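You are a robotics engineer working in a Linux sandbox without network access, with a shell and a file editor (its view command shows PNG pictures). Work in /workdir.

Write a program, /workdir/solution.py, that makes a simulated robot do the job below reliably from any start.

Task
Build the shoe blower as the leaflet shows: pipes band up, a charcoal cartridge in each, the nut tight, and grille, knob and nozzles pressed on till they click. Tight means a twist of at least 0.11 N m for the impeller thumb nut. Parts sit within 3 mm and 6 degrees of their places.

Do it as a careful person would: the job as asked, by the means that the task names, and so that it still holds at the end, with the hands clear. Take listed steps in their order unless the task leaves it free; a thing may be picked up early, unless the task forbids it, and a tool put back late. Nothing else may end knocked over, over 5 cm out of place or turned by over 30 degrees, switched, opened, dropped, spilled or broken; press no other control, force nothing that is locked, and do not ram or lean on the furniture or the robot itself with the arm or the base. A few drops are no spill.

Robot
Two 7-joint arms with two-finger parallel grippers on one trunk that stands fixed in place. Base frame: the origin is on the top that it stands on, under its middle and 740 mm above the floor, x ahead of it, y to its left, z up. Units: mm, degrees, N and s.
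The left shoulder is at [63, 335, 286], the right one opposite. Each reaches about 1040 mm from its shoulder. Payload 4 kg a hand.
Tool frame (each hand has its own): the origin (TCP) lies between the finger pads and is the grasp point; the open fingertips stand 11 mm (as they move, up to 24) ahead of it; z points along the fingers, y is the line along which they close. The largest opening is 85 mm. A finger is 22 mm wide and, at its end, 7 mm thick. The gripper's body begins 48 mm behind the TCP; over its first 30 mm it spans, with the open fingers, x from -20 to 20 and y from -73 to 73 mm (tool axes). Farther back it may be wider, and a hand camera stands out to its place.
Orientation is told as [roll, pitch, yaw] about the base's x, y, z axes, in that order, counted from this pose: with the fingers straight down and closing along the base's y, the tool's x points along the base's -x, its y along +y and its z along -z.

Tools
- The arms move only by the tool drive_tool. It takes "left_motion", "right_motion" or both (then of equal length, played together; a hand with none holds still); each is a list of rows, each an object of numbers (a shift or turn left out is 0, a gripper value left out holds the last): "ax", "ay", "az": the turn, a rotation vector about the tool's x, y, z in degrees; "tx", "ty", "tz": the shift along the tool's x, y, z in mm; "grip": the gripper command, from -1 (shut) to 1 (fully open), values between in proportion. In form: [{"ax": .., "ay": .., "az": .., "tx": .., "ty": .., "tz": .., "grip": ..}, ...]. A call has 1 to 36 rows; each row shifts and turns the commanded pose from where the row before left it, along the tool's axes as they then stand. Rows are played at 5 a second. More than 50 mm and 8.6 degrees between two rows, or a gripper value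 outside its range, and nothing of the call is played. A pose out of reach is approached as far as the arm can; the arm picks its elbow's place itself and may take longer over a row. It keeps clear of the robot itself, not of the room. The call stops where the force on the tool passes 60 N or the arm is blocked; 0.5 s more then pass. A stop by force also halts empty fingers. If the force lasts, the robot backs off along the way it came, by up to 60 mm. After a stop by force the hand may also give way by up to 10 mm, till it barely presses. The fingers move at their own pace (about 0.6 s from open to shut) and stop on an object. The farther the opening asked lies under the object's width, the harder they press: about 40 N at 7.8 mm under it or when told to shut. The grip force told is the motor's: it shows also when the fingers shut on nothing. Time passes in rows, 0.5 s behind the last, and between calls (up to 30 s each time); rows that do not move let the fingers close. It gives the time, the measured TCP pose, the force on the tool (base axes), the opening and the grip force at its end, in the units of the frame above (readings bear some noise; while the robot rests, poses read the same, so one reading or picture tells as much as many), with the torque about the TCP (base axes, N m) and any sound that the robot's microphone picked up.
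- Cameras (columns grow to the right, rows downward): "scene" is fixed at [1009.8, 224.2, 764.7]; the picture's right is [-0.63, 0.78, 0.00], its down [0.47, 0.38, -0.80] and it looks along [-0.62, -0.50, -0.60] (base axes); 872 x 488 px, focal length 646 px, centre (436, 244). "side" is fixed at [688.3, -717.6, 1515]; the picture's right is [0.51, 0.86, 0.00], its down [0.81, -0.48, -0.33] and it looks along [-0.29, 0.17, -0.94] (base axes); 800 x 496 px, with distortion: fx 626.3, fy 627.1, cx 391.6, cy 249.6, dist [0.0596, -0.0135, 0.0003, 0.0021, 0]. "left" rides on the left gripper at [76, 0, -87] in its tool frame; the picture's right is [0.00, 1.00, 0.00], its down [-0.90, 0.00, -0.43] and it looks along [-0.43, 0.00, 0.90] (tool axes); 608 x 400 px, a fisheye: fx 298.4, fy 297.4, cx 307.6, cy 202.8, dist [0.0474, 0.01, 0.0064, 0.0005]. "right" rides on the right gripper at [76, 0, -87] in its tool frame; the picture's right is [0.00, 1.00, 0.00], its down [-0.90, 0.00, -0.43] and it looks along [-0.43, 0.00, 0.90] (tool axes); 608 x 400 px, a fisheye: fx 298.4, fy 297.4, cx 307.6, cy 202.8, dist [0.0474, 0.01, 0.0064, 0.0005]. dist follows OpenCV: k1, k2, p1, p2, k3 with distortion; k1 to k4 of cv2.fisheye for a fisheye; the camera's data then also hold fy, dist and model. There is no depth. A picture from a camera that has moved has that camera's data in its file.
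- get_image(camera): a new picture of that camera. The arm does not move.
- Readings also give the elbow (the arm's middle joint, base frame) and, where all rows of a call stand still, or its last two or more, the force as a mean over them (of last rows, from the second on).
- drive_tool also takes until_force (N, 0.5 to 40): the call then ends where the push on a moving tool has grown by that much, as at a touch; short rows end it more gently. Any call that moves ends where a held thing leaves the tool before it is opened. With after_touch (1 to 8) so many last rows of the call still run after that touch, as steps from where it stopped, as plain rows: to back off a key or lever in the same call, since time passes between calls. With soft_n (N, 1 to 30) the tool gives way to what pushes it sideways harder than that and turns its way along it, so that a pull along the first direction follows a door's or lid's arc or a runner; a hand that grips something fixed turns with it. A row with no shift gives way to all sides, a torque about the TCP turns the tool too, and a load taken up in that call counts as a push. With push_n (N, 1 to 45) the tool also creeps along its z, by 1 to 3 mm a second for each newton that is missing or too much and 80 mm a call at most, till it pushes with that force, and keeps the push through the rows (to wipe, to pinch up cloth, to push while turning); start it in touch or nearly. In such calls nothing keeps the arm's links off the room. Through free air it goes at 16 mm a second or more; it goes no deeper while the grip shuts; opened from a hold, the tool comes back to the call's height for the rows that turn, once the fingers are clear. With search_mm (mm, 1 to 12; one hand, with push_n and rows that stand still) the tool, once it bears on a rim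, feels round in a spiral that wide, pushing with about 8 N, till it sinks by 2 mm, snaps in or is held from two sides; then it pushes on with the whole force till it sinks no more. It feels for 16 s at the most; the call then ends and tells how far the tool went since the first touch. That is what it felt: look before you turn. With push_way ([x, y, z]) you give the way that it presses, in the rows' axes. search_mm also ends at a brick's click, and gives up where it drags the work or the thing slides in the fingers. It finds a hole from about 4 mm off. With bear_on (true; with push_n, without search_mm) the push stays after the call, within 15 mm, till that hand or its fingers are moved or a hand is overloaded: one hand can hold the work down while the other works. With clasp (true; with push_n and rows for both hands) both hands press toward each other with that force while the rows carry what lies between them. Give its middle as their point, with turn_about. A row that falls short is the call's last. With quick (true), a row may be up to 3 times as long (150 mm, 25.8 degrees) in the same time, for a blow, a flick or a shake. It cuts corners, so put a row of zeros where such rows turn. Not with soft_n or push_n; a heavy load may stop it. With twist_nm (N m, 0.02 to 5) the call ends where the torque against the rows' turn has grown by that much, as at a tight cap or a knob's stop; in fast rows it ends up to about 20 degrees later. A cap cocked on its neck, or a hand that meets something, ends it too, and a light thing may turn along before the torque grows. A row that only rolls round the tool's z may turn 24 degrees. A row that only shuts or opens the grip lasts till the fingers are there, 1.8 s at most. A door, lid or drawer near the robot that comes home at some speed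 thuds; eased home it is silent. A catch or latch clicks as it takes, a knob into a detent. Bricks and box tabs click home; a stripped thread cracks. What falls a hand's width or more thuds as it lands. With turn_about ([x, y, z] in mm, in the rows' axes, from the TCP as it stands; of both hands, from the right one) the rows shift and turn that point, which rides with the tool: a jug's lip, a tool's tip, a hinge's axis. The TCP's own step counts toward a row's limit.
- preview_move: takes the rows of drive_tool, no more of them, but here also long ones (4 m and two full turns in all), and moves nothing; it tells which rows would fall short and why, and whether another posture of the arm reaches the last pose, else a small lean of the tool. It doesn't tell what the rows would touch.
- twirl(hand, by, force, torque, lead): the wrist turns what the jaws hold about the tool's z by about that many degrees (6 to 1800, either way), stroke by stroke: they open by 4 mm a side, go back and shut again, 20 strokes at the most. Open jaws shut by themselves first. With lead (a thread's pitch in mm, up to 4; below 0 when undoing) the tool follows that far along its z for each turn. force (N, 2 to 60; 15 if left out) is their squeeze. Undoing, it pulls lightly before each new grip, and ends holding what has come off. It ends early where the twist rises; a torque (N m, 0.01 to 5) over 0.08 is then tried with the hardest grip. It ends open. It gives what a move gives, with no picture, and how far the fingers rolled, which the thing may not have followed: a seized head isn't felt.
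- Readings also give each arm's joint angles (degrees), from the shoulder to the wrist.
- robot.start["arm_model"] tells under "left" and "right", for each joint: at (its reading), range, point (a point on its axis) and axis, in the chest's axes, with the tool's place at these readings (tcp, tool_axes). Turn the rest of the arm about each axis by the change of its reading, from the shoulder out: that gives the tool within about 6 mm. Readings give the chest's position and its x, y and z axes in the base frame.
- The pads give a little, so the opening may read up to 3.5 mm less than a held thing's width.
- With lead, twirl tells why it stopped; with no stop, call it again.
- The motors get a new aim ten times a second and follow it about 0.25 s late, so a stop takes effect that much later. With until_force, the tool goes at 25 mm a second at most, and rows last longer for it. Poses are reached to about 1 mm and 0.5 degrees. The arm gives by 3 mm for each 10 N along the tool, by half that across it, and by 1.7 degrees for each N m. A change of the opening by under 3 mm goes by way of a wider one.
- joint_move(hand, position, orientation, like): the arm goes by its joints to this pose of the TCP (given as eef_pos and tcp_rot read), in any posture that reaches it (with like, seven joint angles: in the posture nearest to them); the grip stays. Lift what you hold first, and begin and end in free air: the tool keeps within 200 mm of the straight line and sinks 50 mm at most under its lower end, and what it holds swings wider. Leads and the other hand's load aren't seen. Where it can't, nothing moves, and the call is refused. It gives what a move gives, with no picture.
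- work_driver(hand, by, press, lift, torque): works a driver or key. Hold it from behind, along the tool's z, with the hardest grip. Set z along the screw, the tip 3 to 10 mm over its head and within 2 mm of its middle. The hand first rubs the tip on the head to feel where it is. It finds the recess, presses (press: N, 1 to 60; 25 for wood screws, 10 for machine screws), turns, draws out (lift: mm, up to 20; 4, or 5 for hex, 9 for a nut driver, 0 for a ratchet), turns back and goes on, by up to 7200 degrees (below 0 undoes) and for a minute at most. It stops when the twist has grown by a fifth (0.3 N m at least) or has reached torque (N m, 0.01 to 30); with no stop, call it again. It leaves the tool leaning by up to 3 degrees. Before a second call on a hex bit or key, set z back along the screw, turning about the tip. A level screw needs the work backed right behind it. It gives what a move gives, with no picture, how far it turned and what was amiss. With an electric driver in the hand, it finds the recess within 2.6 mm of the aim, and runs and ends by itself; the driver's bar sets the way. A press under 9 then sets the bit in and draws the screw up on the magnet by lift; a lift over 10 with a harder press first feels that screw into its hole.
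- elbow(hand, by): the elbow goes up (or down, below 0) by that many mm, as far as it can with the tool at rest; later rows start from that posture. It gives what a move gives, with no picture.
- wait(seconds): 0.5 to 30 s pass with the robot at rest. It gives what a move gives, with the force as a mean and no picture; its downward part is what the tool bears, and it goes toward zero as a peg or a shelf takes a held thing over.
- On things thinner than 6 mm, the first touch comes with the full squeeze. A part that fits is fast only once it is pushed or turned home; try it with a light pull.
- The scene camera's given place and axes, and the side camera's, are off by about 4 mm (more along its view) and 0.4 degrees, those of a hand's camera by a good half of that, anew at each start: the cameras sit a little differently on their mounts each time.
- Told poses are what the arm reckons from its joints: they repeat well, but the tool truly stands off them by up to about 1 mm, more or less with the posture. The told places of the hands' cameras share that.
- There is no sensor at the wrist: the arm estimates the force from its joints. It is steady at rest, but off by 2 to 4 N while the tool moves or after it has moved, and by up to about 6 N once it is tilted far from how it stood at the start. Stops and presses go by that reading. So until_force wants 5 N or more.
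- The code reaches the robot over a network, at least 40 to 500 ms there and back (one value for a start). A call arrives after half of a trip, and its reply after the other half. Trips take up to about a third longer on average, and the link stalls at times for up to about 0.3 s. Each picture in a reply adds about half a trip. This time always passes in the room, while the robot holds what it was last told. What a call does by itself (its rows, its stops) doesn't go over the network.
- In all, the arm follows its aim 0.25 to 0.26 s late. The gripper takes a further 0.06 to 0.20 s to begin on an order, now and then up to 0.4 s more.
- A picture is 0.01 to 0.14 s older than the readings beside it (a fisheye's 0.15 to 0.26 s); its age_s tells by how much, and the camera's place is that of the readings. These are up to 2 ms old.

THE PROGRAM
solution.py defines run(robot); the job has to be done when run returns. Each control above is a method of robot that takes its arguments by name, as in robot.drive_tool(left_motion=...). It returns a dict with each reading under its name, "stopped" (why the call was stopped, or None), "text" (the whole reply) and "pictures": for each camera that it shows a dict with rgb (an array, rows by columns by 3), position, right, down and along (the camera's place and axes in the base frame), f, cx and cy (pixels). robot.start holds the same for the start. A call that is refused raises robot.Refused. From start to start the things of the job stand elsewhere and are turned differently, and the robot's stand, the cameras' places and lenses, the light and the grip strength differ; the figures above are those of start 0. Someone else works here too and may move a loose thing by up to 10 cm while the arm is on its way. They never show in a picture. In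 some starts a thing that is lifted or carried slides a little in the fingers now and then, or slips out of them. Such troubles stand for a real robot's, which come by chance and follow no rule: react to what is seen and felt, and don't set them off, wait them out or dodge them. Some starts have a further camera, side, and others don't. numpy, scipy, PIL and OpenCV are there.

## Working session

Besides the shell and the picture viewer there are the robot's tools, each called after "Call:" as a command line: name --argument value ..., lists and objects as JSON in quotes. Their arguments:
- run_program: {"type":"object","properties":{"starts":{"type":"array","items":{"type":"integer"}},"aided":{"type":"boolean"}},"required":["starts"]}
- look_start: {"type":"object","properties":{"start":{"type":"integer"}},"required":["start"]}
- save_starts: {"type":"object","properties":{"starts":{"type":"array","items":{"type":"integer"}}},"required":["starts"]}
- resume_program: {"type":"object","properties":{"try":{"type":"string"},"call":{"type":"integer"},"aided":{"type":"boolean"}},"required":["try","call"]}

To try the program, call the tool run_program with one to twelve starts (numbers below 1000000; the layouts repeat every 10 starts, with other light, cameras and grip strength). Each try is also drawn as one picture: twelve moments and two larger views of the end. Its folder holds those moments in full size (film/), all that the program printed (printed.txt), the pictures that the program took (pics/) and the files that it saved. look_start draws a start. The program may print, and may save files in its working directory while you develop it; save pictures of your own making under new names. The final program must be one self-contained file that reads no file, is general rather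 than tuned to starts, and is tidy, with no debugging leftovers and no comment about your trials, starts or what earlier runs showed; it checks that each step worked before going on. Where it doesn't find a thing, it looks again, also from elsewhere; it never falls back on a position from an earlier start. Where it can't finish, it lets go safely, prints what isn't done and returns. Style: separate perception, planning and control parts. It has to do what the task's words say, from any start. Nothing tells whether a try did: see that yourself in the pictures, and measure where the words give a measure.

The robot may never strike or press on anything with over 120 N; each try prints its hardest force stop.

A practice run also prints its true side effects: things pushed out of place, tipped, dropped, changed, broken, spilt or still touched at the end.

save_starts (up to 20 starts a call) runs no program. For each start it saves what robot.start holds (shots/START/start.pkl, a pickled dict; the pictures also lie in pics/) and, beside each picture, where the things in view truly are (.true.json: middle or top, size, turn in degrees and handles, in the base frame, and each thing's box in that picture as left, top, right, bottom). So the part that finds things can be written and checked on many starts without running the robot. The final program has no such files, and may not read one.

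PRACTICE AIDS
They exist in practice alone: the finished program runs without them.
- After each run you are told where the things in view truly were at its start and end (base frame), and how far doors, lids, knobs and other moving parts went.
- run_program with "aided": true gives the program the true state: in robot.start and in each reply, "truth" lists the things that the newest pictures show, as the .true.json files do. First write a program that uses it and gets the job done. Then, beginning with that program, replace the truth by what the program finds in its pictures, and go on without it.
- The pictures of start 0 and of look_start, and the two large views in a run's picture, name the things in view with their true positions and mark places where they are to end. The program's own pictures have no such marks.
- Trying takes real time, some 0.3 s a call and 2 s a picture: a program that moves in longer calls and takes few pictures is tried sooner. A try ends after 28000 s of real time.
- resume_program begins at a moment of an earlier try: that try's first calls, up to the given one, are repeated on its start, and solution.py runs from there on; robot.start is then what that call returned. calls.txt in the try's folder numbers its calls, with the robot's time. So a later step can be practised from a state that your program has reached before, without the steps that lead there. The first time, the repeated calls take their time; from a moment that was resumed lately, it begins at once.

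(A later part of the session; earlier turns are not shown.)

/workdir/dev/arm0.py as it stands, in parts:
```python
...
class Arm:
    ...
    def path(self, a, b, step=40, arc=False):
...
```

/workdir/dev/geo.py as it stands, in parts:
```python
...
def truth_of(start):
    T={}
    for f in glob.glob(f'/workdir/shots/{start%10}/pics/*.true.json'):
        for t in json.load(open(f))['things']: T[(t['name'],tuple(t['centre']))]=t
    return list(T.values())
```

View /tmp/m.png

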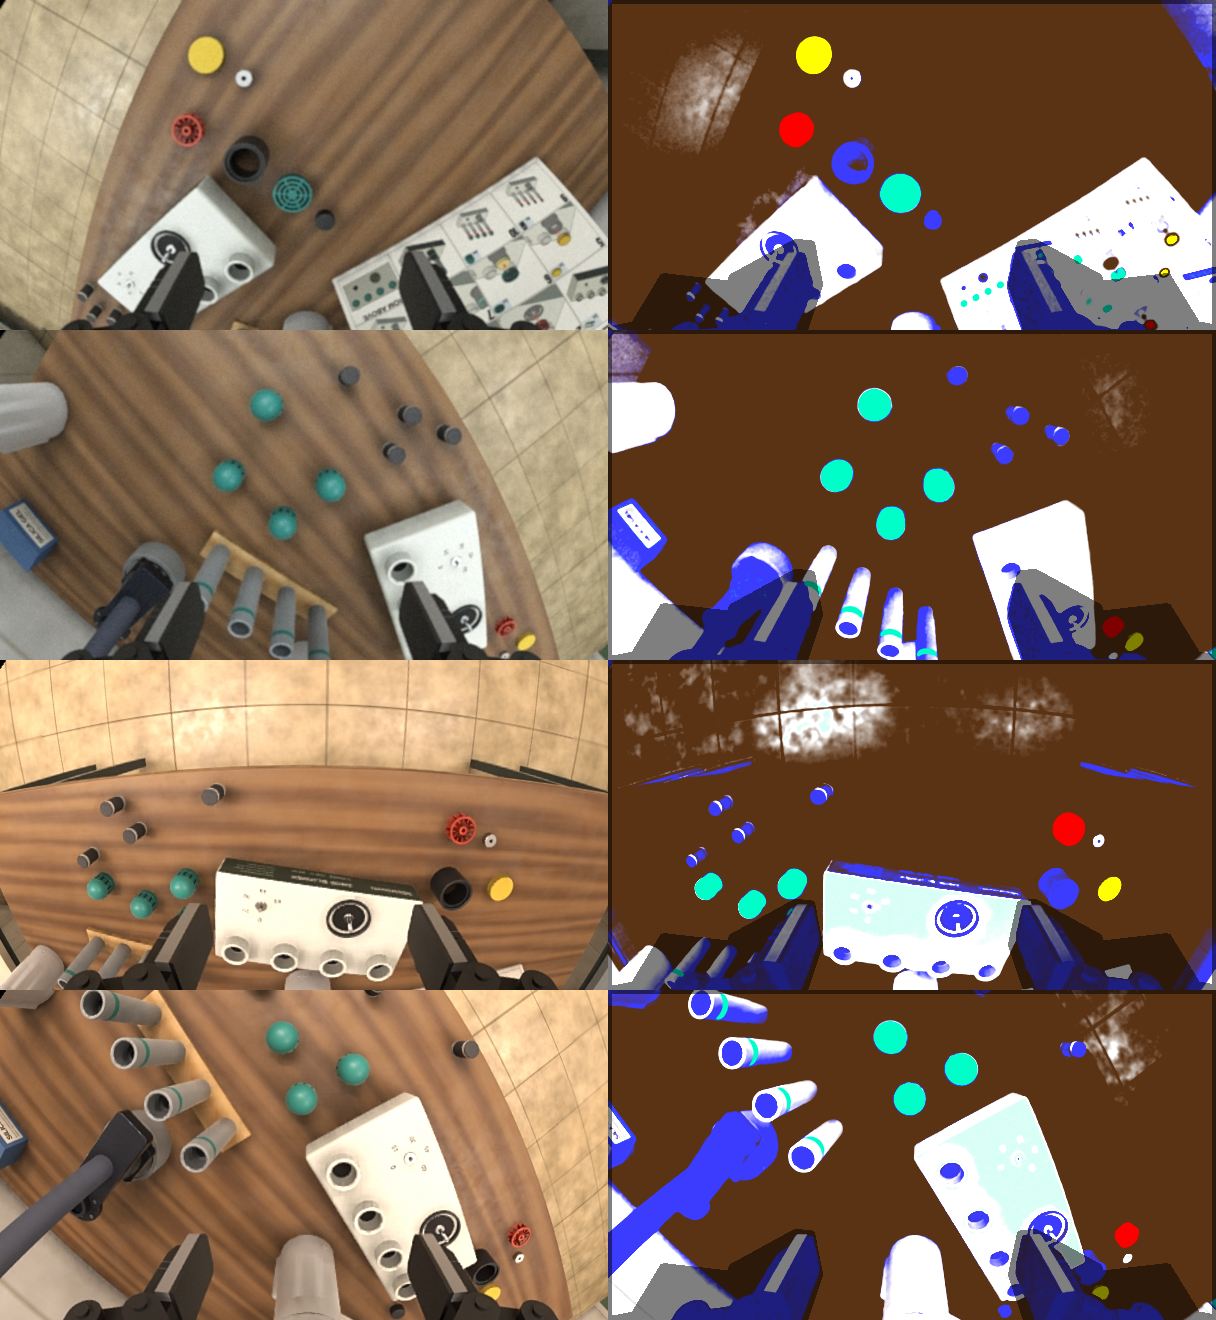

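```bash
cd /workdir && ls -la . src dev && cat src/00_head.py src/10_kit.py
```

```text
.:
total 64
drwxr-xr-x  9 agent agent  4096 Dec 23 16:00 .
drwxr-xr-x 22 root  root   4096 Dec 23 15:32 ..
drwxr-xr-x  2 agent agent  4096 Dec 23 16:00 __pycache__
drwxr-xr-x  2 agent agent  4096 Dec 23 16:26 dev
drwxr-xr-x  2 agent agent  4096 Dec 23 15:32 pics
drwxr-xr-x 15 agent agent  4096 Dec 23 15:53 runs
drwxr-xr-x 22 agent agent  4096 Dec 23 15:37 shots
-rw-r--r--  1 agent agent 22580 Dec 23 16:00 solution.py
drwxr-xr-x  2 agent agent  4096 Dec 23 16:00 src
drwxr-xr-x  3 agent agent  4096 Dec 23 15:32 start0

dev:
total 44
drwxr-xr-x 2 agent agent 4096 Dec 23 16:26 .
drwxr-xr-x 9 agent agent 4096 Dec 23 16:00 ..
-rw-r--r-- 1 agent agent 4195 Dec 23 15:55 arm0.py
-rw-r--r-- 1 agent agent 3230 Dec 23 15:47 ba_base.py
-rwxr-xr-x 1 agent agent  194 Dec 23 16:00 build.sh
-rw-r--r-- 1 agent agent 1026 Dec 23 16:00 ev.py
-rw-r--r-- 1 agent agent 3856 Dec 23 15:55 geo.py
-rw-r--r-- 1 agent agent  942 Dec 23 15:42 mont.py
-rw-r--r-- 1 agent agent 1203 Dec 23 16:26 t_detect.py
-rw-r--r-- 1 agent agent 1905 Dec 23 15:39 xlib.py

src:
total 36
drwxr-xr-x 2 agent agent  4096 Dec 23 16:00 .
drwxr-xr-x 9 agent agent  4096 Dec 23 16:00 ..
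-rw-r--r-- 1 agent agent  1034 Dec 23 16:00 00_head.py
-rw-r--r-- 1 agent agent  2323 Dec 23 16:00 10_kit.py
-rw-r--r-- 1 agent agent 19223 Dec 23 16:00 20_perception.py
"""Builds the shoe blower in the leaflet's order.

Units are mm, degrees, N and s; places are in the robot's base frame.
The file has five parts: the kit, perception, planning, control and the job.
"""
from dataclasses import dataclass, field, replace
from functools import cached_property, partial

import cv2
import numpy as np
from scipy.spatial.transform import Rotation


class Trouble(Exception):
    """A step that did not work out."""


def turn(axis, degrees):
    return Rotation.from_euler(axis, degrees, degrees=True).as_matrix()


def wrap(degrees):
    return (degrees + 180.0) % 360.0 - 180.0


def bearing(vector):
    return np.degrees(np.arctan2(vector[1], vector[0]))


def toward(degrees):
    angle = np.radians(degrees)
    return np.stack([np.cos(angle), np.sin(angle), np.zeros_like(angle)], -1)


def point(xy, z):
    return np.array([xy[0], xy[1], z], float)


def gap(a, b):
    """Level distance between two places."""
    return float(np.hypot(a[0] - b[0], a[1] - b[1]))


UP = np.array([0.0, 0.0, 1.0])


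# ------------------------------------------------------------------ The kit

@dataclass(frozen=True)
class Kind:
    """A kind of part. All of them are round and stand on their foot."""
    name: str
    radius: float
    height: float
    colour: str
    face: tuple          # radii at which its top shows its colour
    rims: tuple = ()     # inner edges of its top: radius, brighter outside (1) or inside (-1)
    foot: float = 0.0    # height of its foot where it is laid out
    dome: bool = False

    @property
    def shoulder(self):
        """Height at which its upright wall ends."""
        return self.height - self.radius if self.dome else self.height


IMPELLER = Kind("impeller", 22.9, 18, "red", (5, 14, 21), ((19.3, 0), (7.1, 0), (3.35, 1)))
NUT = Kind("nut", 10.9, 12, "pale", (6, 8), ((3.1, 1),))
COWL = Kind("cowl", 28.9, 46, "dark", (22, 26.5), ((25.0, 1),))
PAD = Kind("filter pad", 24.4, 14, "yellow", (6, 14, 21))
GRILLE = Kind("grille", 28.8, 14, "teal", (5, 13, 20, 26.5),
              ((25.3, 1), (21.5, -1), (18.2, 1), (14.6, -1), (11.2, 1)))
KNOB = Kind("knob", 15.0, 18, "dark", (4, 9, 12.5))
PIPE = Kind("pipe", 16.0, 130, "grey", (14.2,), ((12.6, 1),), foot=10)
CARTRIDGE = Kind("cartridge", 11.8, 40, "dark", (4, 9))
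NOZZLE = Kind("nozzle", 20.5, 44.5, "teal", (6, 12, 17), dome=True)
KINDS = (IMPELLER, NUT, COWL, PAD, GRILLE, KNOB, PIPE, CARTRIDGE, NOZZLE)
PIPE_BAND = 111.0        # height of the band's middle over the pipe's foot

# The base in its own frame: x along the row of sockets, y toward them.
DECK_Z, DECK_HALF = 58.0, np.array([155.0, 83.0])
FAN, TIMER = np.array([-45.0, -38.0]), np.array([85.0, -38.0])
SOCKETS = [np.array([x, 47.8]) for x in (-117.0, -39.0, 39.0, 117.0)]
RING_RADIUS, RING_Z, SHAFT_Z = 33.3, 64.3, 90.0
SOCKET_BORE, SOCKET_RADIUS, SOCKET_Z = 16.2, 21.0, 78.1


@dataclass(eq=False)
class Part:
    kind: Kind
    at: np.ndarray       # middle of its foot
    score: float = 1.0

    @property
    def column(self):
        """The upright cylinder that it fills: x, y, radius, bottom, top."""
        return (*self.at[:2], self.kind.radius, self.at[2], self.at[2] + self.kind.height)


@dataclass(frozen=True)
class Base:
    at: np.ndarray
    yaw: float

    def place(self, xy, z=0.0):
        return self.at + turn("z", self.yaw) @ point(xy, z)
```

```bash
cd /workdir && cat src/20_perception.py
```

```text
# --------------------------------------------------------------- Perception

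def ramp(x, low, high):
    return np.clip((x - low) / (high - low), 0.0, 1.0)


def circle(count):
    return toward(np.arange(count) * 360.0 / count)


def tip_ahead(opening):
    """How far the fingertips stand ahead of the TCP."""
    return 24.0 - 13.0 * (opening / 85.0) ** 2


class View:
    """One picture of a hand's fisheye camera, with the camera's geometry."""

    def __init__(self, picture, mount, wood):
        self.rgb, self.wood = picture["rgb"], wood
        self.focal = np.array([picture["f"], picture["fy"]])
        self.centre = np.array([picture["cx"], picture["cy"]])
        self.dist = np.array(picture["dist"])
        self.told_at = np.array(picture["position"], float)
        axes = np.column_stack([picture[name] for name in ("right", "down", "along")])
        self.told_axes = Rotation.from_matrix(axes).as_matrix()
        self.remount(mount)
        self.free = np.zeros(self.rgb.shape[:2], np.uint8)
        self.free[4:-4, 4:-4] = 1

    def remount(self, mount):
        """Corrects the told place of the camera by a shift and a turn in its own axes."""
        self.at = self.told_at + self.told_axes @ mount[:3]
        self.axes = self.told_axes @ Rotation.from_rotvec(mount[3:], degrees=True).as_matrix()

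    def _stretch(self, angle):
        return 1.0 + sum(k * angle ** (2 * n + 2) for n, k in enumerate(self.dist))

    def project(self, points):
        seen = (points - self.at) @ self.axes
        side = np.hypot(seen[..., 0], seen[..., 1]) + 1e-9
        angle = np.arctan2(side, seen[..., 2])
        return seen[..., :2] * (angle * self._stretch(angle) / side)[..., None] * self.focal + self.centre

    def lift(self, pixels, z):
        """Where the rays of these pixels come down to the height z."""
        flat = (pixels - self.centre) / self.focal
        side = angle = np.linalg.norm(flat, axis=-1) + 1e-9
        for _ in range(6):
            angle = side / self._stretch(angle)
        rays = np.column_stack([flat * (np.sin(angle) / side)[:, None], np.cos(angle)]) @ self.axes.T
        return self.at + rays * ((z - self.at[2]) / np.minimum(rays[:, 2], -1e-3))[:, None]

    def hide(self, points, margin=3):
        """Takes the outline round these points out of use."""
        hull = cv2.convexHull(np.clip(self.project(points), -2000, 2000).astype(np.int32))
        cv2.fillConvexPoly(self.free, hull, 0)
        cv2.polylines(self.free, [hull], True, 0, 2 * margin)

    def hide_hand(self, at, axes, opening):
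        half, tip = opening / 2, tip_ahead(opening)
        finger = [(11, half, tip), (11, half + 7, tip), (14, half + 21, tip - 28), (14, half, tip - 55)]
        links = [(20, half, tip - 38), (20, half + 42, tip - 38), (20, 75, -65), (20, half, -65)]
        palm = [(20, 0, -47), (20, 75, -47), (40, 75, -75), (40, 0, -75)]
        for shape in (finger, links, palm):
            for side in (-1, 1):
                corners = np.array([(face * x, side * y, z) for x, y, z in shape for face in (-1, 1)])
                self.hide(at + corners @ axes.T)

    def read(self, image, points):
        """The image's values at these points, nan where it does not show them."""
        u, v = np.moveaxis(np.rint(self.project(points)).astype(int), -1, 0)
        u, v = np.clip(u, 0, image.shape[1] - 1), np.clip(v, 0, image.shape[0] - 1)
        return np.where(self.free[v, u] > 0, image[v, u], np.nan)

    @cached_property
    def tones(self):
        """Logarithms of red over green, of blue over green and of green."""
        logs = np.log(cv2.GaussianBlur(self.rgb.astype(np.float32), (0, 0), 0.7) + 3)
        return np.dstack([logs[..., 0] - logs[..., 1], logs[..., 2] - logs[..., 1], logs[..., 1]])

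    @cached_property
    def colours(self):
        """How far each pixel has each colour, judged against the table's wood."""
        red, blue, light = np.moveaxis(self.tones - self.wood, -1, 0)
        maps = {"red": ramp(red, 0.1, 0.22),
                "yellow": ramp(-blue, 0.2, 0.32) * ramp(light, 0.1, 0.3),
                "teal": ramp(-red, 0.33, 0.45) * ramp(-blue, -0.5, -0.4)}
        plain = 1 - np.max(list(maps.values()), axis=0)
        maps["grey"] = plain * np.maximum(ramp(2.06 * blue - 1.76 * red, 0.5, 0.8), ramp(-light, 0.8, 1.1))
        maps["dark"] = maps["grey"] * (1 - ramp(light, 0.15, 0.35))
        maps["pale"] = maps["grey"] * ramp(light, 0.0, 0.2)
        maps["wood"] = plain - maps["grey"]
        return maps

    @cached_property
    def slopes(self):
        smooth = cv2.GaussianBlur(self.rgb.astype(np.float32), (0, 0), 0.7)
        return [cv2.Scharr(smooth, cv2.CV_32F, dx, 1 - dx, scale=1 / 32) for dx in (1, 0)]

    def edge_strength(self, pixels, normals, signs):
        """Strength of the edges across the normals, for pixels given as edges by samples by 2."""
        grid = pixels.astype(np.float32)
        du, dv = (cv2.remap(slope, grid, None, cv2.INTER_CUBIC) for slope in self.slopes)
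        across = du * normals[:, None, :1] + dv * normals[:, None, 1:]
        signs = signs[:, None]
        return np.where(signs == 0, np.sqrt((across ** 2).mean(-1)), signs * across.mean(-1))


def wood_tone(views):
    """The table's colour, from the brown pixels around the robot's foot."""
    grid = np.stack(np.meshgrid(np.arange(0, 450, 6.0), np.arange(-600, 600, 6.0), 0.0), -1).reshape(-1, 3)
    tones = np.vstack([np.column_stack([view.read(view.tones[..., k], grid) for k in range(3)])
                       for view in views])
    brown = tones[tones[:, 0] - tones[:, 1] > 0.3]
    if len(brown) < 200:
        raise Trouble("the table is not in view")
    return np.median(brown, axis=0)


def share(values, unseen=0.0):
    """Mean over the last axis, with a given value for what is not seen."""
    return np.where(np.isnan(values), unseen, values).mean(-1)


def blocked(eye, points, columns):
    """Which of the points are hidden from the eye by upright cylinders."""
    hidden = np.zeros(len(points), bool)
    rays = eye - points
    for x, y, radius, bottom, top in columns:
        first, last = (np.clip((z - points[:, 2]) / rays[:, 2], 0, 1) for z in (bottom, top))
        offset = (x, y) - points[:, :2]
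        nearest = (offset * rays[:, :2]).sum(1) / ((rays[:, :2] ** 2).sum(1) + 1e-9)
        miss = offset - np.clip(nearest, first, last)[:, None] * rays[:, :2]
        hidden |= (last > first + 1e-3) & (np.linalg.norm(miss, axis=1) < radius + 1.5)
    return hidden


# An outline is an array of edge samples in a thing's own frame. Each row holds
# the point, the tangent, the outward normal and the sign of the step in brightness.

def edge_rows(points, tangents, normals, sign):
    return np.column_stack([points, np.broadcast_to(tangents, points.shape),
                            np.broadcast_to(normals, points.shape), np.full(len(points), sign)])


def ring_edge(xy, radius, z, sign):
    normals = circle(int(np.clip(3 * radius, 16, 60)))
    return edge_rows(point(xy, z) + radius * normals, np.cross(UP, normals), normals, sign)


def facing(edge, eye):
    """Which samples have their outer side toward the eye."""
    return ((eye - edge[:, :3]) * edge[:, 6:9]).sum(1) > 0


def part_outline(kind, eye):
    """The edges that a part shows to an eye."""
    if kind.dome:
        centre = kind.shoulder * UP
        distance = np.linalg.norm(eye - centre)
        axis, sine = (eye - centre) / distance, kind.radius / distance
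        side = np.cross(axis, (0.6, 0.8, 0.0))
        side /= np.linalg.norm(side)
        around = circle(60)[:, :2] @ np.array([side, np.cross(axis, side)])
        normals = around * np.sqrt(1 - sine ** 2) + axis * sine
        dome = edge_rows(centre + kind.radius * normals, np.cross(axis, around), normals, 0)
        foot = ring_edge((0, 0), kind.radius, 0.5, 0)
        return np.vstack([dome[normals[:, 2] > -0.2], foot[facing(foot, eye)][::2]])
    rim = ring_edge((0, 0), kind.radius, kind.height, 0)
    near = ring_edge((0, 0), kind.radius - 0.4, kind.height, 0)
    inner = [ring_edge((0, 0), radius, kind.height, sign) for radius, sign in kind.rims]
    return np.vstack([rim[~facing(rim, eye)], near[facing(near, eye)][::2]] + inner)


def base_outline(columns, eye):
    """The edges that the base shows to an eye; columns are the parts mounted on it."""
    ring = ring_edge(FAN, RING_RADIUS, RING_Z, 1)
    ring_foot = ring_edge(FAN, RING_RADIUS, DECK_Z + 0.3, 1)
    edges = [ring[~facing(ring, eye)], ring_foot[facing(ring_foot, eye)],
             ring_edge(FAN, 24.75, DECK_Z + 0.3, 1)]
    for axis in (0, 1):
        for side in (-1, 1):
            normal, tangent = side * np.eye(3)[axis], np.eye(3)[1 - axis]
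            along = np.arange(8 - DECK_HALF[1 - axis], DECK_HALF[1 - axis] - 8, 4.0)
            points = normal * (DECK_HALF[axis] - 1.0) + along[:, None] * tangent + (DECK_Z - 2.5) * UP
            edge = edge_rows(points, tangent, normal, -1)
            edges.append(edge[~facing(edge, eye - 10 * normal)])
    edges = np.vstack(edges)
    edges = [edges[~blocked(eye, edges[:, :3], [(*xy, SOCKET_RADIUS, DECK_Z, SOCKET_Z) for xy in SOCKETS])]]
    for xy in SOCKETS:
        hole = ring_edge(xy, 12.3, DECK_Z, 1)
        mouth = hole[:, :3] + (eye - hole[:, :3]) * (SOCKET_Z - DECK_Z) / (eye[2] - DECK_Z)
        edges += [hole[np.linalg.norm(mouth[:, :2] - xy, axis=1) < SOCKET_BORE - 1.5],
                  ring_edge(xy, SOCKET_BORE, SOCKET_Z, 1)]
    edges = np.vstack(edges)
    return edges[~blocked(eye, edges[:, :3], columns)]


@dataclass
class Fit:
    at: np.ndarray
    angles: np.ndarray   # turns about the base frame's x, y and z
    mount: np.ndarray
    support: float       # share of the outline in view that lies on an edge
    seen: float          # share of the outline that is in view


def trace(view, outline, at, axes, reach):
    """Looks for an outline's edges within reach pixels of where they are due."""
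    points, tangents, normals = at + outline[:, :3] @ axes.T, outline[:, 3:6] @ axes.T, outline[:, 6:9] @ axes.T
    shown = ~np.isnan(view.read(view.free, points))
    outline, points, tangents, normals = outline[shown], points[shown], tangents[shown], normals[shown]
    if len(points) == 0:
        return np.zeros((0, 3)), np.zeros((0, 2)), np.zeros((0, 2)), 0
    pixels = view.project(points)
    across = (view.project(points + 0.2 * tangents) - pixels)[:, ::-1] * (1, -1)
    across /= np.linalg.norm(across, axis=1, keepdims=True) + 1e-12
    across *= np.sign((across * (view.project(points + 0.2 * normals) - pixels)).sum(1))[:, None]
    steps = np.arange(-reach - 0.5, reach + 0.51, 0.5)
    strength = view.edge_strength(pixels[:, None] + steps[:, None] * across[:, None], across, outline[:, 9])
    before, here, after = strength[:, :-2], strength[:, 1:-1], strength[:, 2:]
    peaks = np.where((here >= before) & (here > after), here, 0)
    row, best = np.arange(len(points)), (peaks * (1 - 0.5 * (steps[1:-1] / reach) ** 2)).argmax(1)
    a, b, c = before[row, best], here[row, best], after[row, best]
    shift = steps[1:-1][best] + 0.25 * (a - c) / np.minimum(a - 2 * b + c, -1e-6)
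    found = peaks[row, best] > 3.0
    return outline[found, :3], (pixels + shift[:, None] * across)[found], across[found], len(points)


def fit(views, outline_of, at, angles, spread, reaches, mount=None):
    """Fits a thing's pose to its edges in the views, and the camera's mount too if one is given.

    spread tells how far each of x, y, z and the three angles may be off; 0 fixes it.
    """
    start = np.r_[at, angles, np.zeros(6)].astype(float)
    spread = np.r_[spread, np.zeros(6) if mount is None else (3, 3, 3, 0.3, 0.3, 0.3)]
    state, loose = np.r_[start[:6], np.zeros(6) if mount is None else mount], np.flatnonzero(spread)

    def misfit(values):
        axes, errors = turn("xyz", values[3:6]), []
        for view, (points, pixels, across, _) in zip(views, traces):
            if mount is not None:
                view.remount(values[6:])
            errors.append(((view.project(values[:3] + points @ axes.T) - pixels) * across).sum(1))
        return np.concatenate(errors)

    for reach in reaches:
        axes = turn("xyz", state[3:6])
        outlines = [outline_of((view.at - state[:3]) @ axes) for view in views]
        traces = [trace(view, outline, state[:3], axes, reach) for view, outline in zip(views, outlines)]
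        for _ in range(3):
            errors = misfit(state)
            slopes = np.column_stack([(misfit(state + 1e-3 * np.eye(12)[k]) - errors) / 1e-3 for k in loose])
            weights = 1 / (1 + (errors / (0.25 * reach)) ** 2) ** 2
            prior = 1 / spread[loose] ** 2
            state[loose] -= np.linalg.solve(slopes.T @ (slopes * weights[:, None]) + np.diag(prior),
                                            slopes.T @ (weights * errors) + prior * (state - start)[loose])
        errors = misfit(state)
    shown = sum(count for *_, count in traces)
    return Fit(state[:3], state[3:6], state[6:], (np.abs(errors) < 0.7).sum() / max(shown, 1),
               shown / max(sum(map(len, outlines)), 1))


def colour_match(view, kind, feet):
    """How well the colours on and around each of these places suit a part that stands there."""
    around, own = circle(16), view.colours[kind.colour]
    tops = feet[:, None] + (kind.shoulder + 6 * kind.dome) * UP
    face = share(view.read(own, tops + np.vstack([radius * around for radius in kind.face])))
    margin = 2.0 + 0.008 * np.linalg.norm(view.at - tops[:, 0], axis=1)[:, None, None]
    nearer = (view.at - feet) @ around.T > kind.radius + margin[..., 0]
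    outside = np.where(nearer[..., None], feet[:, None], tops) + (kind.radius + margin) * around
    if kind is PIPE:
        way = (view.at - feet) * (1, 1, 0)
        distance = np.linalg.norm(way, axis=1, keepdims=True)
        wall = feet + kind.radius * way / distance
        band = share(view.read(view.colours["teal"], wall[:, None] + np.outer(PIPE_BAND + np.arange(-2, 3), UP)))
        body = share(view.read(own, wall[:, None] + np.outer((30, 50, 70, 90, 100, 122), UP)), 0.7)
        overhead = share(view.read(view.colours["wood"], outside))
        steep = distance[:, 0] - kind.radius < 0.25 * (view.at[2] - tops[:, 0, 2])
        return face * np.where(steep, np.maximum(ramp(overhead, 0.2, 0.6), band), ramp(band, 0, 0.5) * body)
    apart = 1 - share(view.read(own, outside), 0.3)
    return face * apart * ramp(share(view.read(view.colours["wood"], outside), 0.3), 0.15, 0.55)


def measure_part(view, kind, at, reaches=(3.0, 1.5, 1.5)):
    """Fits an upright part that stands about at this foot."""
    return fit([view], partial(part_outline, kind), at, np.zeros(3), (10, 10, 0.7, 0, 0, 0), reaches)


def centre_on_edges(view, kind, at, reach):
    """The place within reach at which a part's outline lies on the strongest edges."""
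    outline = part_outline(kind, view.at - at)
    points = at + outline[:, :3]
    across = view.project(points + outline[:, 6:9]) - view.project(points)
    across /= np.linalg.norm(across, axis=1, keepdims=True) + 1e-12
    steps = np.linspace(-reach, reach, 13)
    shifts = np.stack(np.meshgrid(steps, steps, 0.0), -1).reshape(-1, 3)
    strength = view.edge_strength(view.project(points[:, None] + shifts), across, outline[:, 9])
    return at + shifts[np.sqrt(np.clip(strength, 0, 40)).sum(0).argmax()]


def find_kind(view, kind, foot):
    """The parts of one kind that a view shows upright, their feet at this height."""
    rows, columns = np.nonzero(view.free[::2, ::2])
    feet = view.lift(2.0 * np.column_stack([columns, rows]), foot + kind.shoulder) - kind.shoulder * UP
    drop = view.at[2] - foot - kind.height
    feet = feet[np.linalg.norm((feet - view.at)[:, :2], axis=1) < 1.4 * drop]
    probes = feet[:, None] + kind.shoulder * UP + kind.face[-1] * circle(6)
    feet = feet[share(view.read(view.colours[kind.colour], probes)) > 0.55]
    scores = colour_match(view, kind, feet)
    parts = []
    for _ in range(12):
        if len(feet) == 0 or scores.max() < 0.45:
            break
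        at, score = feet[scores.argmax()], scores.max()
        scores = scores * (np.linalg.norm(feet - at, axis=1) > kind.radius)
        found = measure_part(view, kind, centre_on_edges(view, kind, at, 4.5))
        if found.support > 0.5 and found.seen > 0.7:
            parts.append(Part(kind, point(found.at, foot), score * found.support))
    return parts


def find_parts(view):
    """The upright parts that a view shows on the table; each spot goes to the kind that suits it best."""
    def sight(part):
        line = part.at + part.kind.shoulder * UP - view.at
        return line / np.linalg.norm(line), part.kind.radius / np.linalg.norm(line)

    kept = []
    for part in sorted((p for kind in KINDS for p in find_kind(view, kind, kind.foot)), key=lambda p: -p.score):
        way, size = sight(part)
        if all(np.linalg.norm(way - other_way) > 0.8 * max(size, other_size)
               for other_way, other_size in map(sight, kept)):
            kept.append(part)
    return kept


def search_base(view, near=None):
    """The likeliest place of the base in a view: a pale oblong with a dark fan on it."""
    cell, half = 3.0, 260
    origin = view.at[:2] if near is None else near.at[:2]
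    steps = cell * np.arange(-half, half + 1)
    grid = np.stack(np.meshgrid(origin[0] + steps, origin[1] + steps, 0.0), -1)[:, :, 0]
    pale = view.read(view.colours["pale"], grid + DECK_Z * UP)
    fan = view.read(view.colours["dark"], grid + DECK_Z * UP)
    clear = np.fmax(1 - pale, 1 - view.read(view.colours["pale"], grid))
    maps = [np.nan_to_num(2 * layer - 1).astype(np.float32) for layer in (pale, clear, fan)]
    corners = np.array([(1, 1), (-1, 1), (-1, -1), (1, -1), (1, 1)])

    def border(grow):
        ends = corners * (DECK_HALF + grow)
        return np.vstack([np.linspace(a, b, int(gap(a, b) / 16), endpoint=False) for a, b in zip(ends, ends[1:])])

    probes = [np.vstack([border(-6), FAN + 43 * circle(16)[:, :2]]), border(5),
              FAN + np.vstack([18 * circle(8), 31 * circle(8)])[:, :2]]
    span = (half - 62 if near is None else 45)
    window = slice(half - span, half + span + 1)
    best, best_score = None, -np.inf
    for yaw in np.arange(0, 360, 3.0) if near is None else near.yaw + np.arange(-45, 46, 3.0):
        score = np.zeros((2 * span + 1,) * 2, np.float32)
        for layer, spots, weight in zip(maps, probes, (1.0, 1.0, 0.5)):
            for dx, dy in np.rint(spots @ turn("z", yaw)[:2, :2].T / cell).astype(int):
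                score += layer[window.start + dy:window.stop + dy,
                               window.start + dx:window.stop + dx] * (weight / len(spots))
        if score.max() > best_score:
            row, column = np.unravel_index(score.argmax(), score.shape)
            best, best_score = Base(grid[window, window][row, column], yaw), score.max()
    return best


def measure_base(views, base, columns, reaches=(6.0, 3.0, 1.5, 1.5), mount=None):
    return fit(views, partial(base_outline, columns), point(base.at, 0), (0, 0, base.yaw),
               (50, 50, 1.0, 0, 0, 20), reaches, mount)
```

```bash
cd /workdir && cat dev/arm0.py dev/ev.py dev/build.sh dev/t_detect.py dev/mont.py
```

```text
@dataclass(frozen=True)
class Pose:
    at: np.ndarray
    heading: float
    lean: float = 0.0

    @property
    def axes(self):
        return turn("z", self.heading) @ np.diag([1.0, -1.0, -1.0]) @ turn("y", -self.lean)

    def shifted(self, by):
        return replace(self, at=self.at + by)


class Arm:
    def __init__(self, robot, side):
        self.robot, self.side = robot, side
        self.reading = robot.start
        model = robot.start["arm_model"][side]
        self.shoulder = np.array(model["point"][0][:2])
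        self.aim_at, self.aim_axes = self.at, self.axes
        az = bearing(self.at[:2] - self.shoulder)
        rel = model["at"][6] * np.sign(model["axis"][6][2])
        self.heading = az + rel + wrap(bearing(self.axes[:, 0]) - az - rel)
        self.rests = 1

    def read(self, name):
        return self.reading[f"{self.side}_{name}"]

    @property
    def at(self):
        return np.array(self.read("eef_pos"))

    @property
    def axes(self):
        return turn("xyz", self.read("tcp_rot")) @ np.diag([-1.0, 1.0, -1.0])

    @property
    def pose(self):
        return Pose(self.aim_at, self.heading, -np.degrees(np.arcsin(self.aim_axes[2, 0])))

    def rows(self, poses):
        at, axes, rows = self.aim_at, self.aim_axes, []
        for p in poses:
            values = [*(axes.T @ (p.at - at)), *Rotation.from_matrix(axes.T @ p.axes).as_rotvec(degrees=True)]
            rows.append(dict(zip(("tx", "ty", "tz", "ax", "ay", "az"), map(float, values))))
            at, axes = p.at, p.axes
        return rows

    def path(self, a, b, step=40, arc=False):
        ra, rb = a.at[:2] - self.shoulder, b.at[:2] - self.shoulder
        sweep = wrap(bearing(rb) - bearing(ra))
        length = np.linalg.norm(b.at - a.at)
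        if arc:
            length = np.linalg.norm([np.radians(sweep) * max(np.linalg.norm(ra), np.linalg.norm(rb)), np.linalg.norm(rb) - np.linalg.norm(ra), b.at[2] - a.at[2]])
        n = int(max(1, np.ceil(length / step), np.ceil(np.hypot(b.heading - a.heading, b.lean - a.lean) / 8)))
        out = []
        for s in np.arange(1, n + 1) / n:
            at = a.at + s * (b.at - a.at)
            if arc:
                at[:2] = self.shoulder + toward(bearing(ra) + s * sweep)[:2] * ((1 - s) * np.linalg.norm(ra) + s * np.linalg.norm(rb))
            out.append(Pose(at, a.heading + s * (b.heading - a.heading), a.lean + s * (b.lean - a.lean)))
        return out

    def sync(self, weight=1.0):
        self.aim_at = self.aim_at + weight * (self.at - self.aim_at)
        rv = Rotation.from_matrix(self.aim_axes.T @ self.axes).as_rotvec()
        self.aim_axes = self.aim_axes @ Rotation.from_rotvec(weight * rv).as_matrix()
        self.heading += wrap(bearing(self.aim_axes[:, 0]) - self.heading)

    def drive(self, rows, **options):
        self.reading = self.robot.drive_tool(**{self.side + "_motion": rows}, **options)
        return self.reading

    def follow(self, poses, settle=0, opening=None, **options):
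        poses = poses + [poses[-1]] * settle
        for k in range(0, len(poses), 36):
            chunk = poses[k:k + 36]
            rows = self.rows(chunk)
            if opening is not None: rows[0]["grip"] = opening / 42.5 - 1
            r = self.drive(rows, **options)
            if r["stopped"]:
                self.sync(); self.rests = 0
                return r
            self.aim_at, self.aim_axes, self.heading = chunk[-1].at, chunk[-1].axes, chunk[-1].heading
        return r

    def go(self, pose, step=40, arc=False, free=True, **kw):
        r = self.follow(self.path(self.pose, pose, step, arc), **kw)
        if free and not r["stopped"]:
            self.rests += 1
            err = self.at - self.aim_at
            self.sync(1 / self.rests)
        return r

    def polar(self, r, az, z, rel=0, lean=0):
        return Pose(point(self.shoulder + r * toward(az)[:2], z), az + rel, lean)

    def say(self, tag=''):
        print(tag, self.read('eef_pos'), 'aim', self.aim_at.round(1), self.read('tcp_rot'), 'F', self.read('ft_force'), 'op', self.read('opening'), self.read('grasp_force'), 'q', self.read('joint angles'), self.reading['stopped'], self.reading['clock'])
import sys; sys.path[:0]=['/workdir/dev','/tmp']
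from geo import pic_of, truth_of, glob, pickle, json
from sol_lib import *
import time
np.set_printoptions(precision=2,suppress=True,linewidth=200)
CAM=np.array([[0,-.9026,-.4305],[1,0,0],[0,-.4305,.9026]])  # camera axes (columns) in the tool frame
def view_of(png,mount=np.zeros(6),wood=None,opening=85):
    v=View(pic_of(png),mount,wood); axes=v.told_axes@CAM.T; at=v.told_at-axes@[76,0,-87]
    v.hide_hand(at,axes,opening); v.tool=(at,axes); return v
NAMES={'fan impeller':IMPELLER,'impeller thumb nut':NUT,'fan cowl':COWL,'filter pad':PAD,'intake grille':GRILLE,'timer knob':KNOB,'air pipe':PIPE,'charcoal cartridge':CARTRIDGE,'air nozzle':NOZZLE}
def draw(v,outline,at,axes=np.eye(3),im=None,scale=1,col=(255,0,255)):
    im=cv2.resize(v.rgb,None,fx=scale,fy=scale,interpolation=cv2.INTER_CUBIC) if im is None else im
    for p in v.project(at+outline[:,:3]@axes.T): cv2.circle(im,tuple(int(round((k+.5)*scale-.5)) for k in p),0 if scale<3 else 1,col,-1)
    return im
#!/bin/bash
# builds solution.py from src, plus optional extra (experiment) files
cd /workdir; cat src/*.py > /tmp/sol_lib.py; cat src/*.py "$@" > solution.py; python3 -m py_compile solution.py
import sys; sys.path.insert(0,'/workdir/dev')
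from ev import *
for st in [0,11,2,13,4,15,6,17,8,19]:
    F=sorted(glob.glob(f'/workdir/runs/005_start{st}/pics/*right.png'))[1:]
    V=[view_of(f) for f in F]; w=wood_tone(V[1:4]); T=truth_of(st); t0=time.time()
    hits={}; false=[]; noz=[]
    for i,v in enumerate(V):
        v.wood=w
        for p in find_parts(v):
            m=[t for t in T if NAMES.get(t['name']) is p.kind and gap(t['centre'],p.at)<12]
            if m: hits.setdefault((p.kind.name,tuple(m[0]['centre'][:2])),[]).append((i,round(p.score,2)))
            elif p.kind is NOZZLE: noz.append(p.at[:2])
            else: false.append((i,p.kind.name,p.at[:2].round().tolist(),round(float(p.score),2)))
    cl=[]
    for n in noz:
        for c in cl:
            if gap(c[0],n)<12: c.append(n); break
        else: cl.append([n])
    print(st,w,'t/view',round((time.time()-t0)/len(V),2),'|',' '.join(f"{NAMES[t['name']].name[:4]}:{sum(1 for i,_ in hits.get((NAMES[t['name']].name,tuple(t['centre'][:2])),[]) if i in (1,2,3))}/{len(hits.get((NAMES[t['name']].name,tuple(t['centre'][:2])),[]))}" for t in T if t['name'] in NAMES),'noz',[len(c) for c in cl])
    print('   false',false)
import sys
from PIL import Image, ImageDraw
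def mont(files, out, cols=2, crop=None, scale=1.0):
    ims=[Image.open(f).convert('RGB') for f in files]
    if crop: ims=[i.crop(crop) for i in ims]
    ims=[i.resize((int(i.width*scale),int(i.height*scale)),Image.LANCZOS) for i in ims]
    w=max(i.width for i in ims); h=max(i.height for i in ims)
    W=Image.new('RGB',(w*cols,h*((len(ims)+cols-1)//cols)))
    for k,i in enumerate(ims):
        ImageDraw.Draw(i).text((3,3),files[k].split('/')[-1],fill=(255,0,255))
        W.paste(i,((k%cols)*w,(k//cols)*h))
    W.save(out)
if __name__=='__main__':
    import argparse
    a=argparse.ArgumentParser(); a.add_argument('files',nargs='+'); a.add_argument('-o',default='/tmp/m.png'); a.add_argument('-c',type=int,default=2); a.add_argument('-s',type=float,default=1); a.add_argument('--crop')
    a=a.parse_args(); mont(a.files,a.o,a.c,tuple(map(int,a.crop.split(','))) if a.crop else None,a.s)
```

View /workdir/start0/pics/000_scene.png

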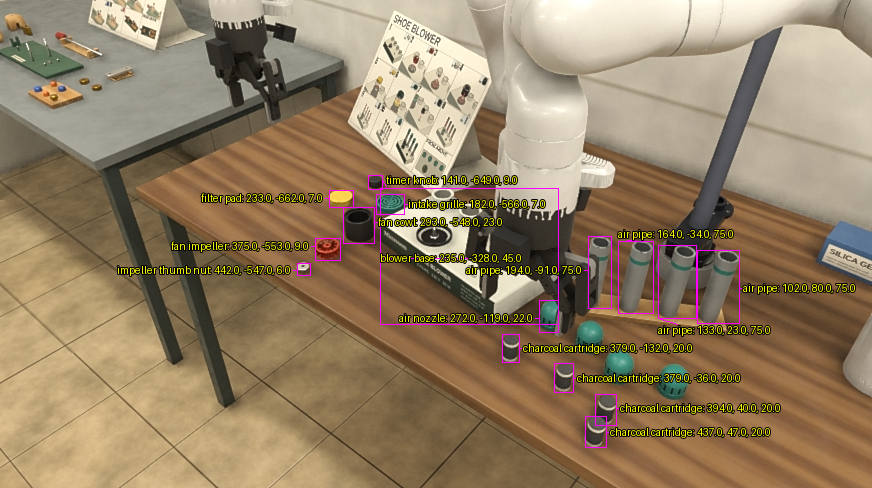

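```bash
cd /workdir && ls runs runs/003_start7 runs/003_start7/pics runs/005_start0 && cat dev/geo.py | head -40 && python3 -c "
import sys; sys.path.insert(0,'dev')
from geo import *
for s in range(10):
    print(s,[(t['name'].split()[-1][:5],[round(c) for c in t['centre'][:2]]) for t in truth_of(s) if t['name'].split()[-1] in ('impeller','nut','cowl','pad','grille','knob','base')])
"
```

```text
runs:
002_start7
003_start7
004_start7
005_start0
005_start11
005_start13
005_start15
005_start17
005_start19
005_start2
005_start4
005_start6
005_start8

runs/003_start7:
calls.txt
film
film.png
pics
printed.txt
shot001.pkl
shot002.pkl
shot003.pkl
shot004.pkl
shot005.pkl
shot006.pkl
shot007.pkl
shot008.pkl
shot009.pkl
shot010.pkl
shot011.pkl
shot012.pkl
shot013.pkl
shot014.pkl
shot015.pkl
shot016.pkl
solution.py

runs/003_start7/pics:
000_left.json
000_left.png
000_right.json
000_right.png
000_scene.json
000_scene.png
000_side.json
000_side.png
002_right.json
002_right.png
004_right.json
004_right.png
007_right.json
007_right.png
009_right.json
009_right.png
012_right.json
012_right.png
015_right.json
015_right.png
017_right.json
017_right.png
021_right.json
021_right.png
023_right.json
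023_right.png
026_right.json
026_right.png
028_right.json
028_right.png
030_right.json
030_right.png
035_left.json
035_left.png
038_left.json
038_left.png
040_left.json
040_left.png
044_left.json
044_left.png

runs/005_start0:
calls.txt
data.pkl
film
film.png
pics
printed.txt
solution.py
import numpy as np, cv2, pickle, glob
from scipy.spatial.transform import Rotation as Rot
from scipy.optimize import least_squares
from scipy.ndimage import map_coordinates
class View:
    def __init__(s, p, mount=np.zeros(6)):
        s.p=p; s.rgb=p['rgb']; s.pos0=np.array(p['position'],float)
        R=np.array([p['right'],p['down'],p['along']],float).T
        u,_,vt=np.linalg.svd(R); s.R0=u@vt
        s.fx=p['f']; s.fy=p.get('fy',p['f']); s.cx=p['cx']; s.cy=p['cy']; s.dist=np.array(p.get('dist',[0]*5)); s.model=p.get('model','radial')
        s.set(mount)
        s.img=cv2.GaussianBlur(s.rgb.astype(np.float32),(0,0),0.7)
    def set(s,m):
        s.pos=s.pos0+s.R0@m[:3]; s.R=s.R0@Rot.from_rotvec(m[3:6],degrees=True).as_matrix()
    def project(s,P):
        c=(P-s.pos)@s.R
        if s.model=='fisheye':
            r=np.hypot(c[...,0],c[...,1])+1e-9; t=np.arctan2(r,c[...,2]); k=s.dist; t2=t*t
            d=t*(1+t2*(k[0]+t2*(k[1]+t2*(k[2]+t2*k[3]))))/r
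            x,y=c[...,0]*d,c[...,1]*d
        else:
            x,y=c[...,0]/c[...,2],c[...,1]/c[...,2]; r2=x*x+y*y; k=s.dist
            g=1+r2*(k[0]+r2*(k[1]+r2*k[4]))
            x,y=x*g+2*k[2]*x*y+k[3]*(r2+2*x*x), y*g+k[2]*(r2+2*y*y)+2*k[3]*x*y
        return np.stack([s.fx*x+s.cx,s.fy*y+s.cy],-1)
    def sample(s,P):
        uv=s.project(P).astype(np.float32)
        return cv2.remap(s.img,uv[...,0],uv[...,1],cv2.INTER_LINEAR)
    def ortho(s,c,z,half,res,yaw=0):
        a=np.arange(-half[0],half[0],res); b=np.arange(-half[1],half[1],res)
        A,B=np.meshgrid(a,-b); t=np.radians(yaw)
        P=np.stack([c[0]+A*np.cos(t)-B*np.sin(t),c[1]+A*np.sin(t)+B*np.cos(t),np.full_like(A,z)],-1)
        return s.sample(P)
def load(d):
    out=[]
    for f in sorted(glob.glob(d+'/shot*.pkl')):
        r=pickle.load(open(f,'rb')); out+= [View(p) for p in r['pictures'].values()]
    return out

def rays(s,uv):
0 [('base', [235, -328]), ('impel', [375, -553]), ('cowl', [293, -548]), ('pad', [233, -662]), ('nut', [442, -547]), ('grill', [182, -566]), ('knob', [141, -649])]
1 [('base', [338, -346]), ('impel', [427, -563]), ('cowl', [331, -578]), ('pad', [456, -667]), ('nut', [395, -668]), ('grill', [247, -565]), ('knob', [181, -556])]
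2 [('base', [318, -355]), ('impel', [476, -447]), ('cowl', [353, -575]), ('pad', [396, -692]), ('nut', [468, -636]), ('grill', [243, -568]), ('knob', [266, -706])]
3 [('base', [295, -327]), ('impel', [467, -505]), ('cowl', [356, -564]), ('pad', [369, -686]), ('nut', [450, -593]), ('grill', [238, -597]), ('knob', [174, -619])]
4 [('base', [241, -339]), ('impel', [399, -567]), ('cowl', [300, -564]), ('pad', [290, -678]), ('nut', [381, -627]), ('grill', [186, -569]), ('knob', [110, -561])]
5 [('base', [248, -334]), ('impel', [381, -558]), ('cowl', [292, -552]), ('pad', [414, -656]), ('nut', [451, -557]), ('grill', [135, -576]), ('knob', [107, -654])]
6 [('base', [245, -336]), ('impel', [424, -560]), ('cowl', [310, -572]), ('pad', [308, -678]), ('nut', [394, -654]), ('grill', [199, -541]), ('knob', [222, -651])]
7 [('base', [443, -175]), ('impel', [680, -240]), ('cowl', [599, -315]), ('pad', [523, -409]), ('nut', [697, -314]), ('grill', [413, -368]), ('knob', [447, -447])]
8 [('base', [258, -358]), ('impel', [439, -501]), ('cowl', [297, -573]), ('pad', [403, -603]), ('nut', [355, -671]), ('grill', [213, -569]), ('knob', [188, -683])]
9 [('base', [279, -354]), ('impel', [465, -438]), ('cowl', [342, -565]), ('pad', [278, -669]), ('nut', [494, -606]), ('grill', [253, -579]), ('knob', [209, -648])]
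```

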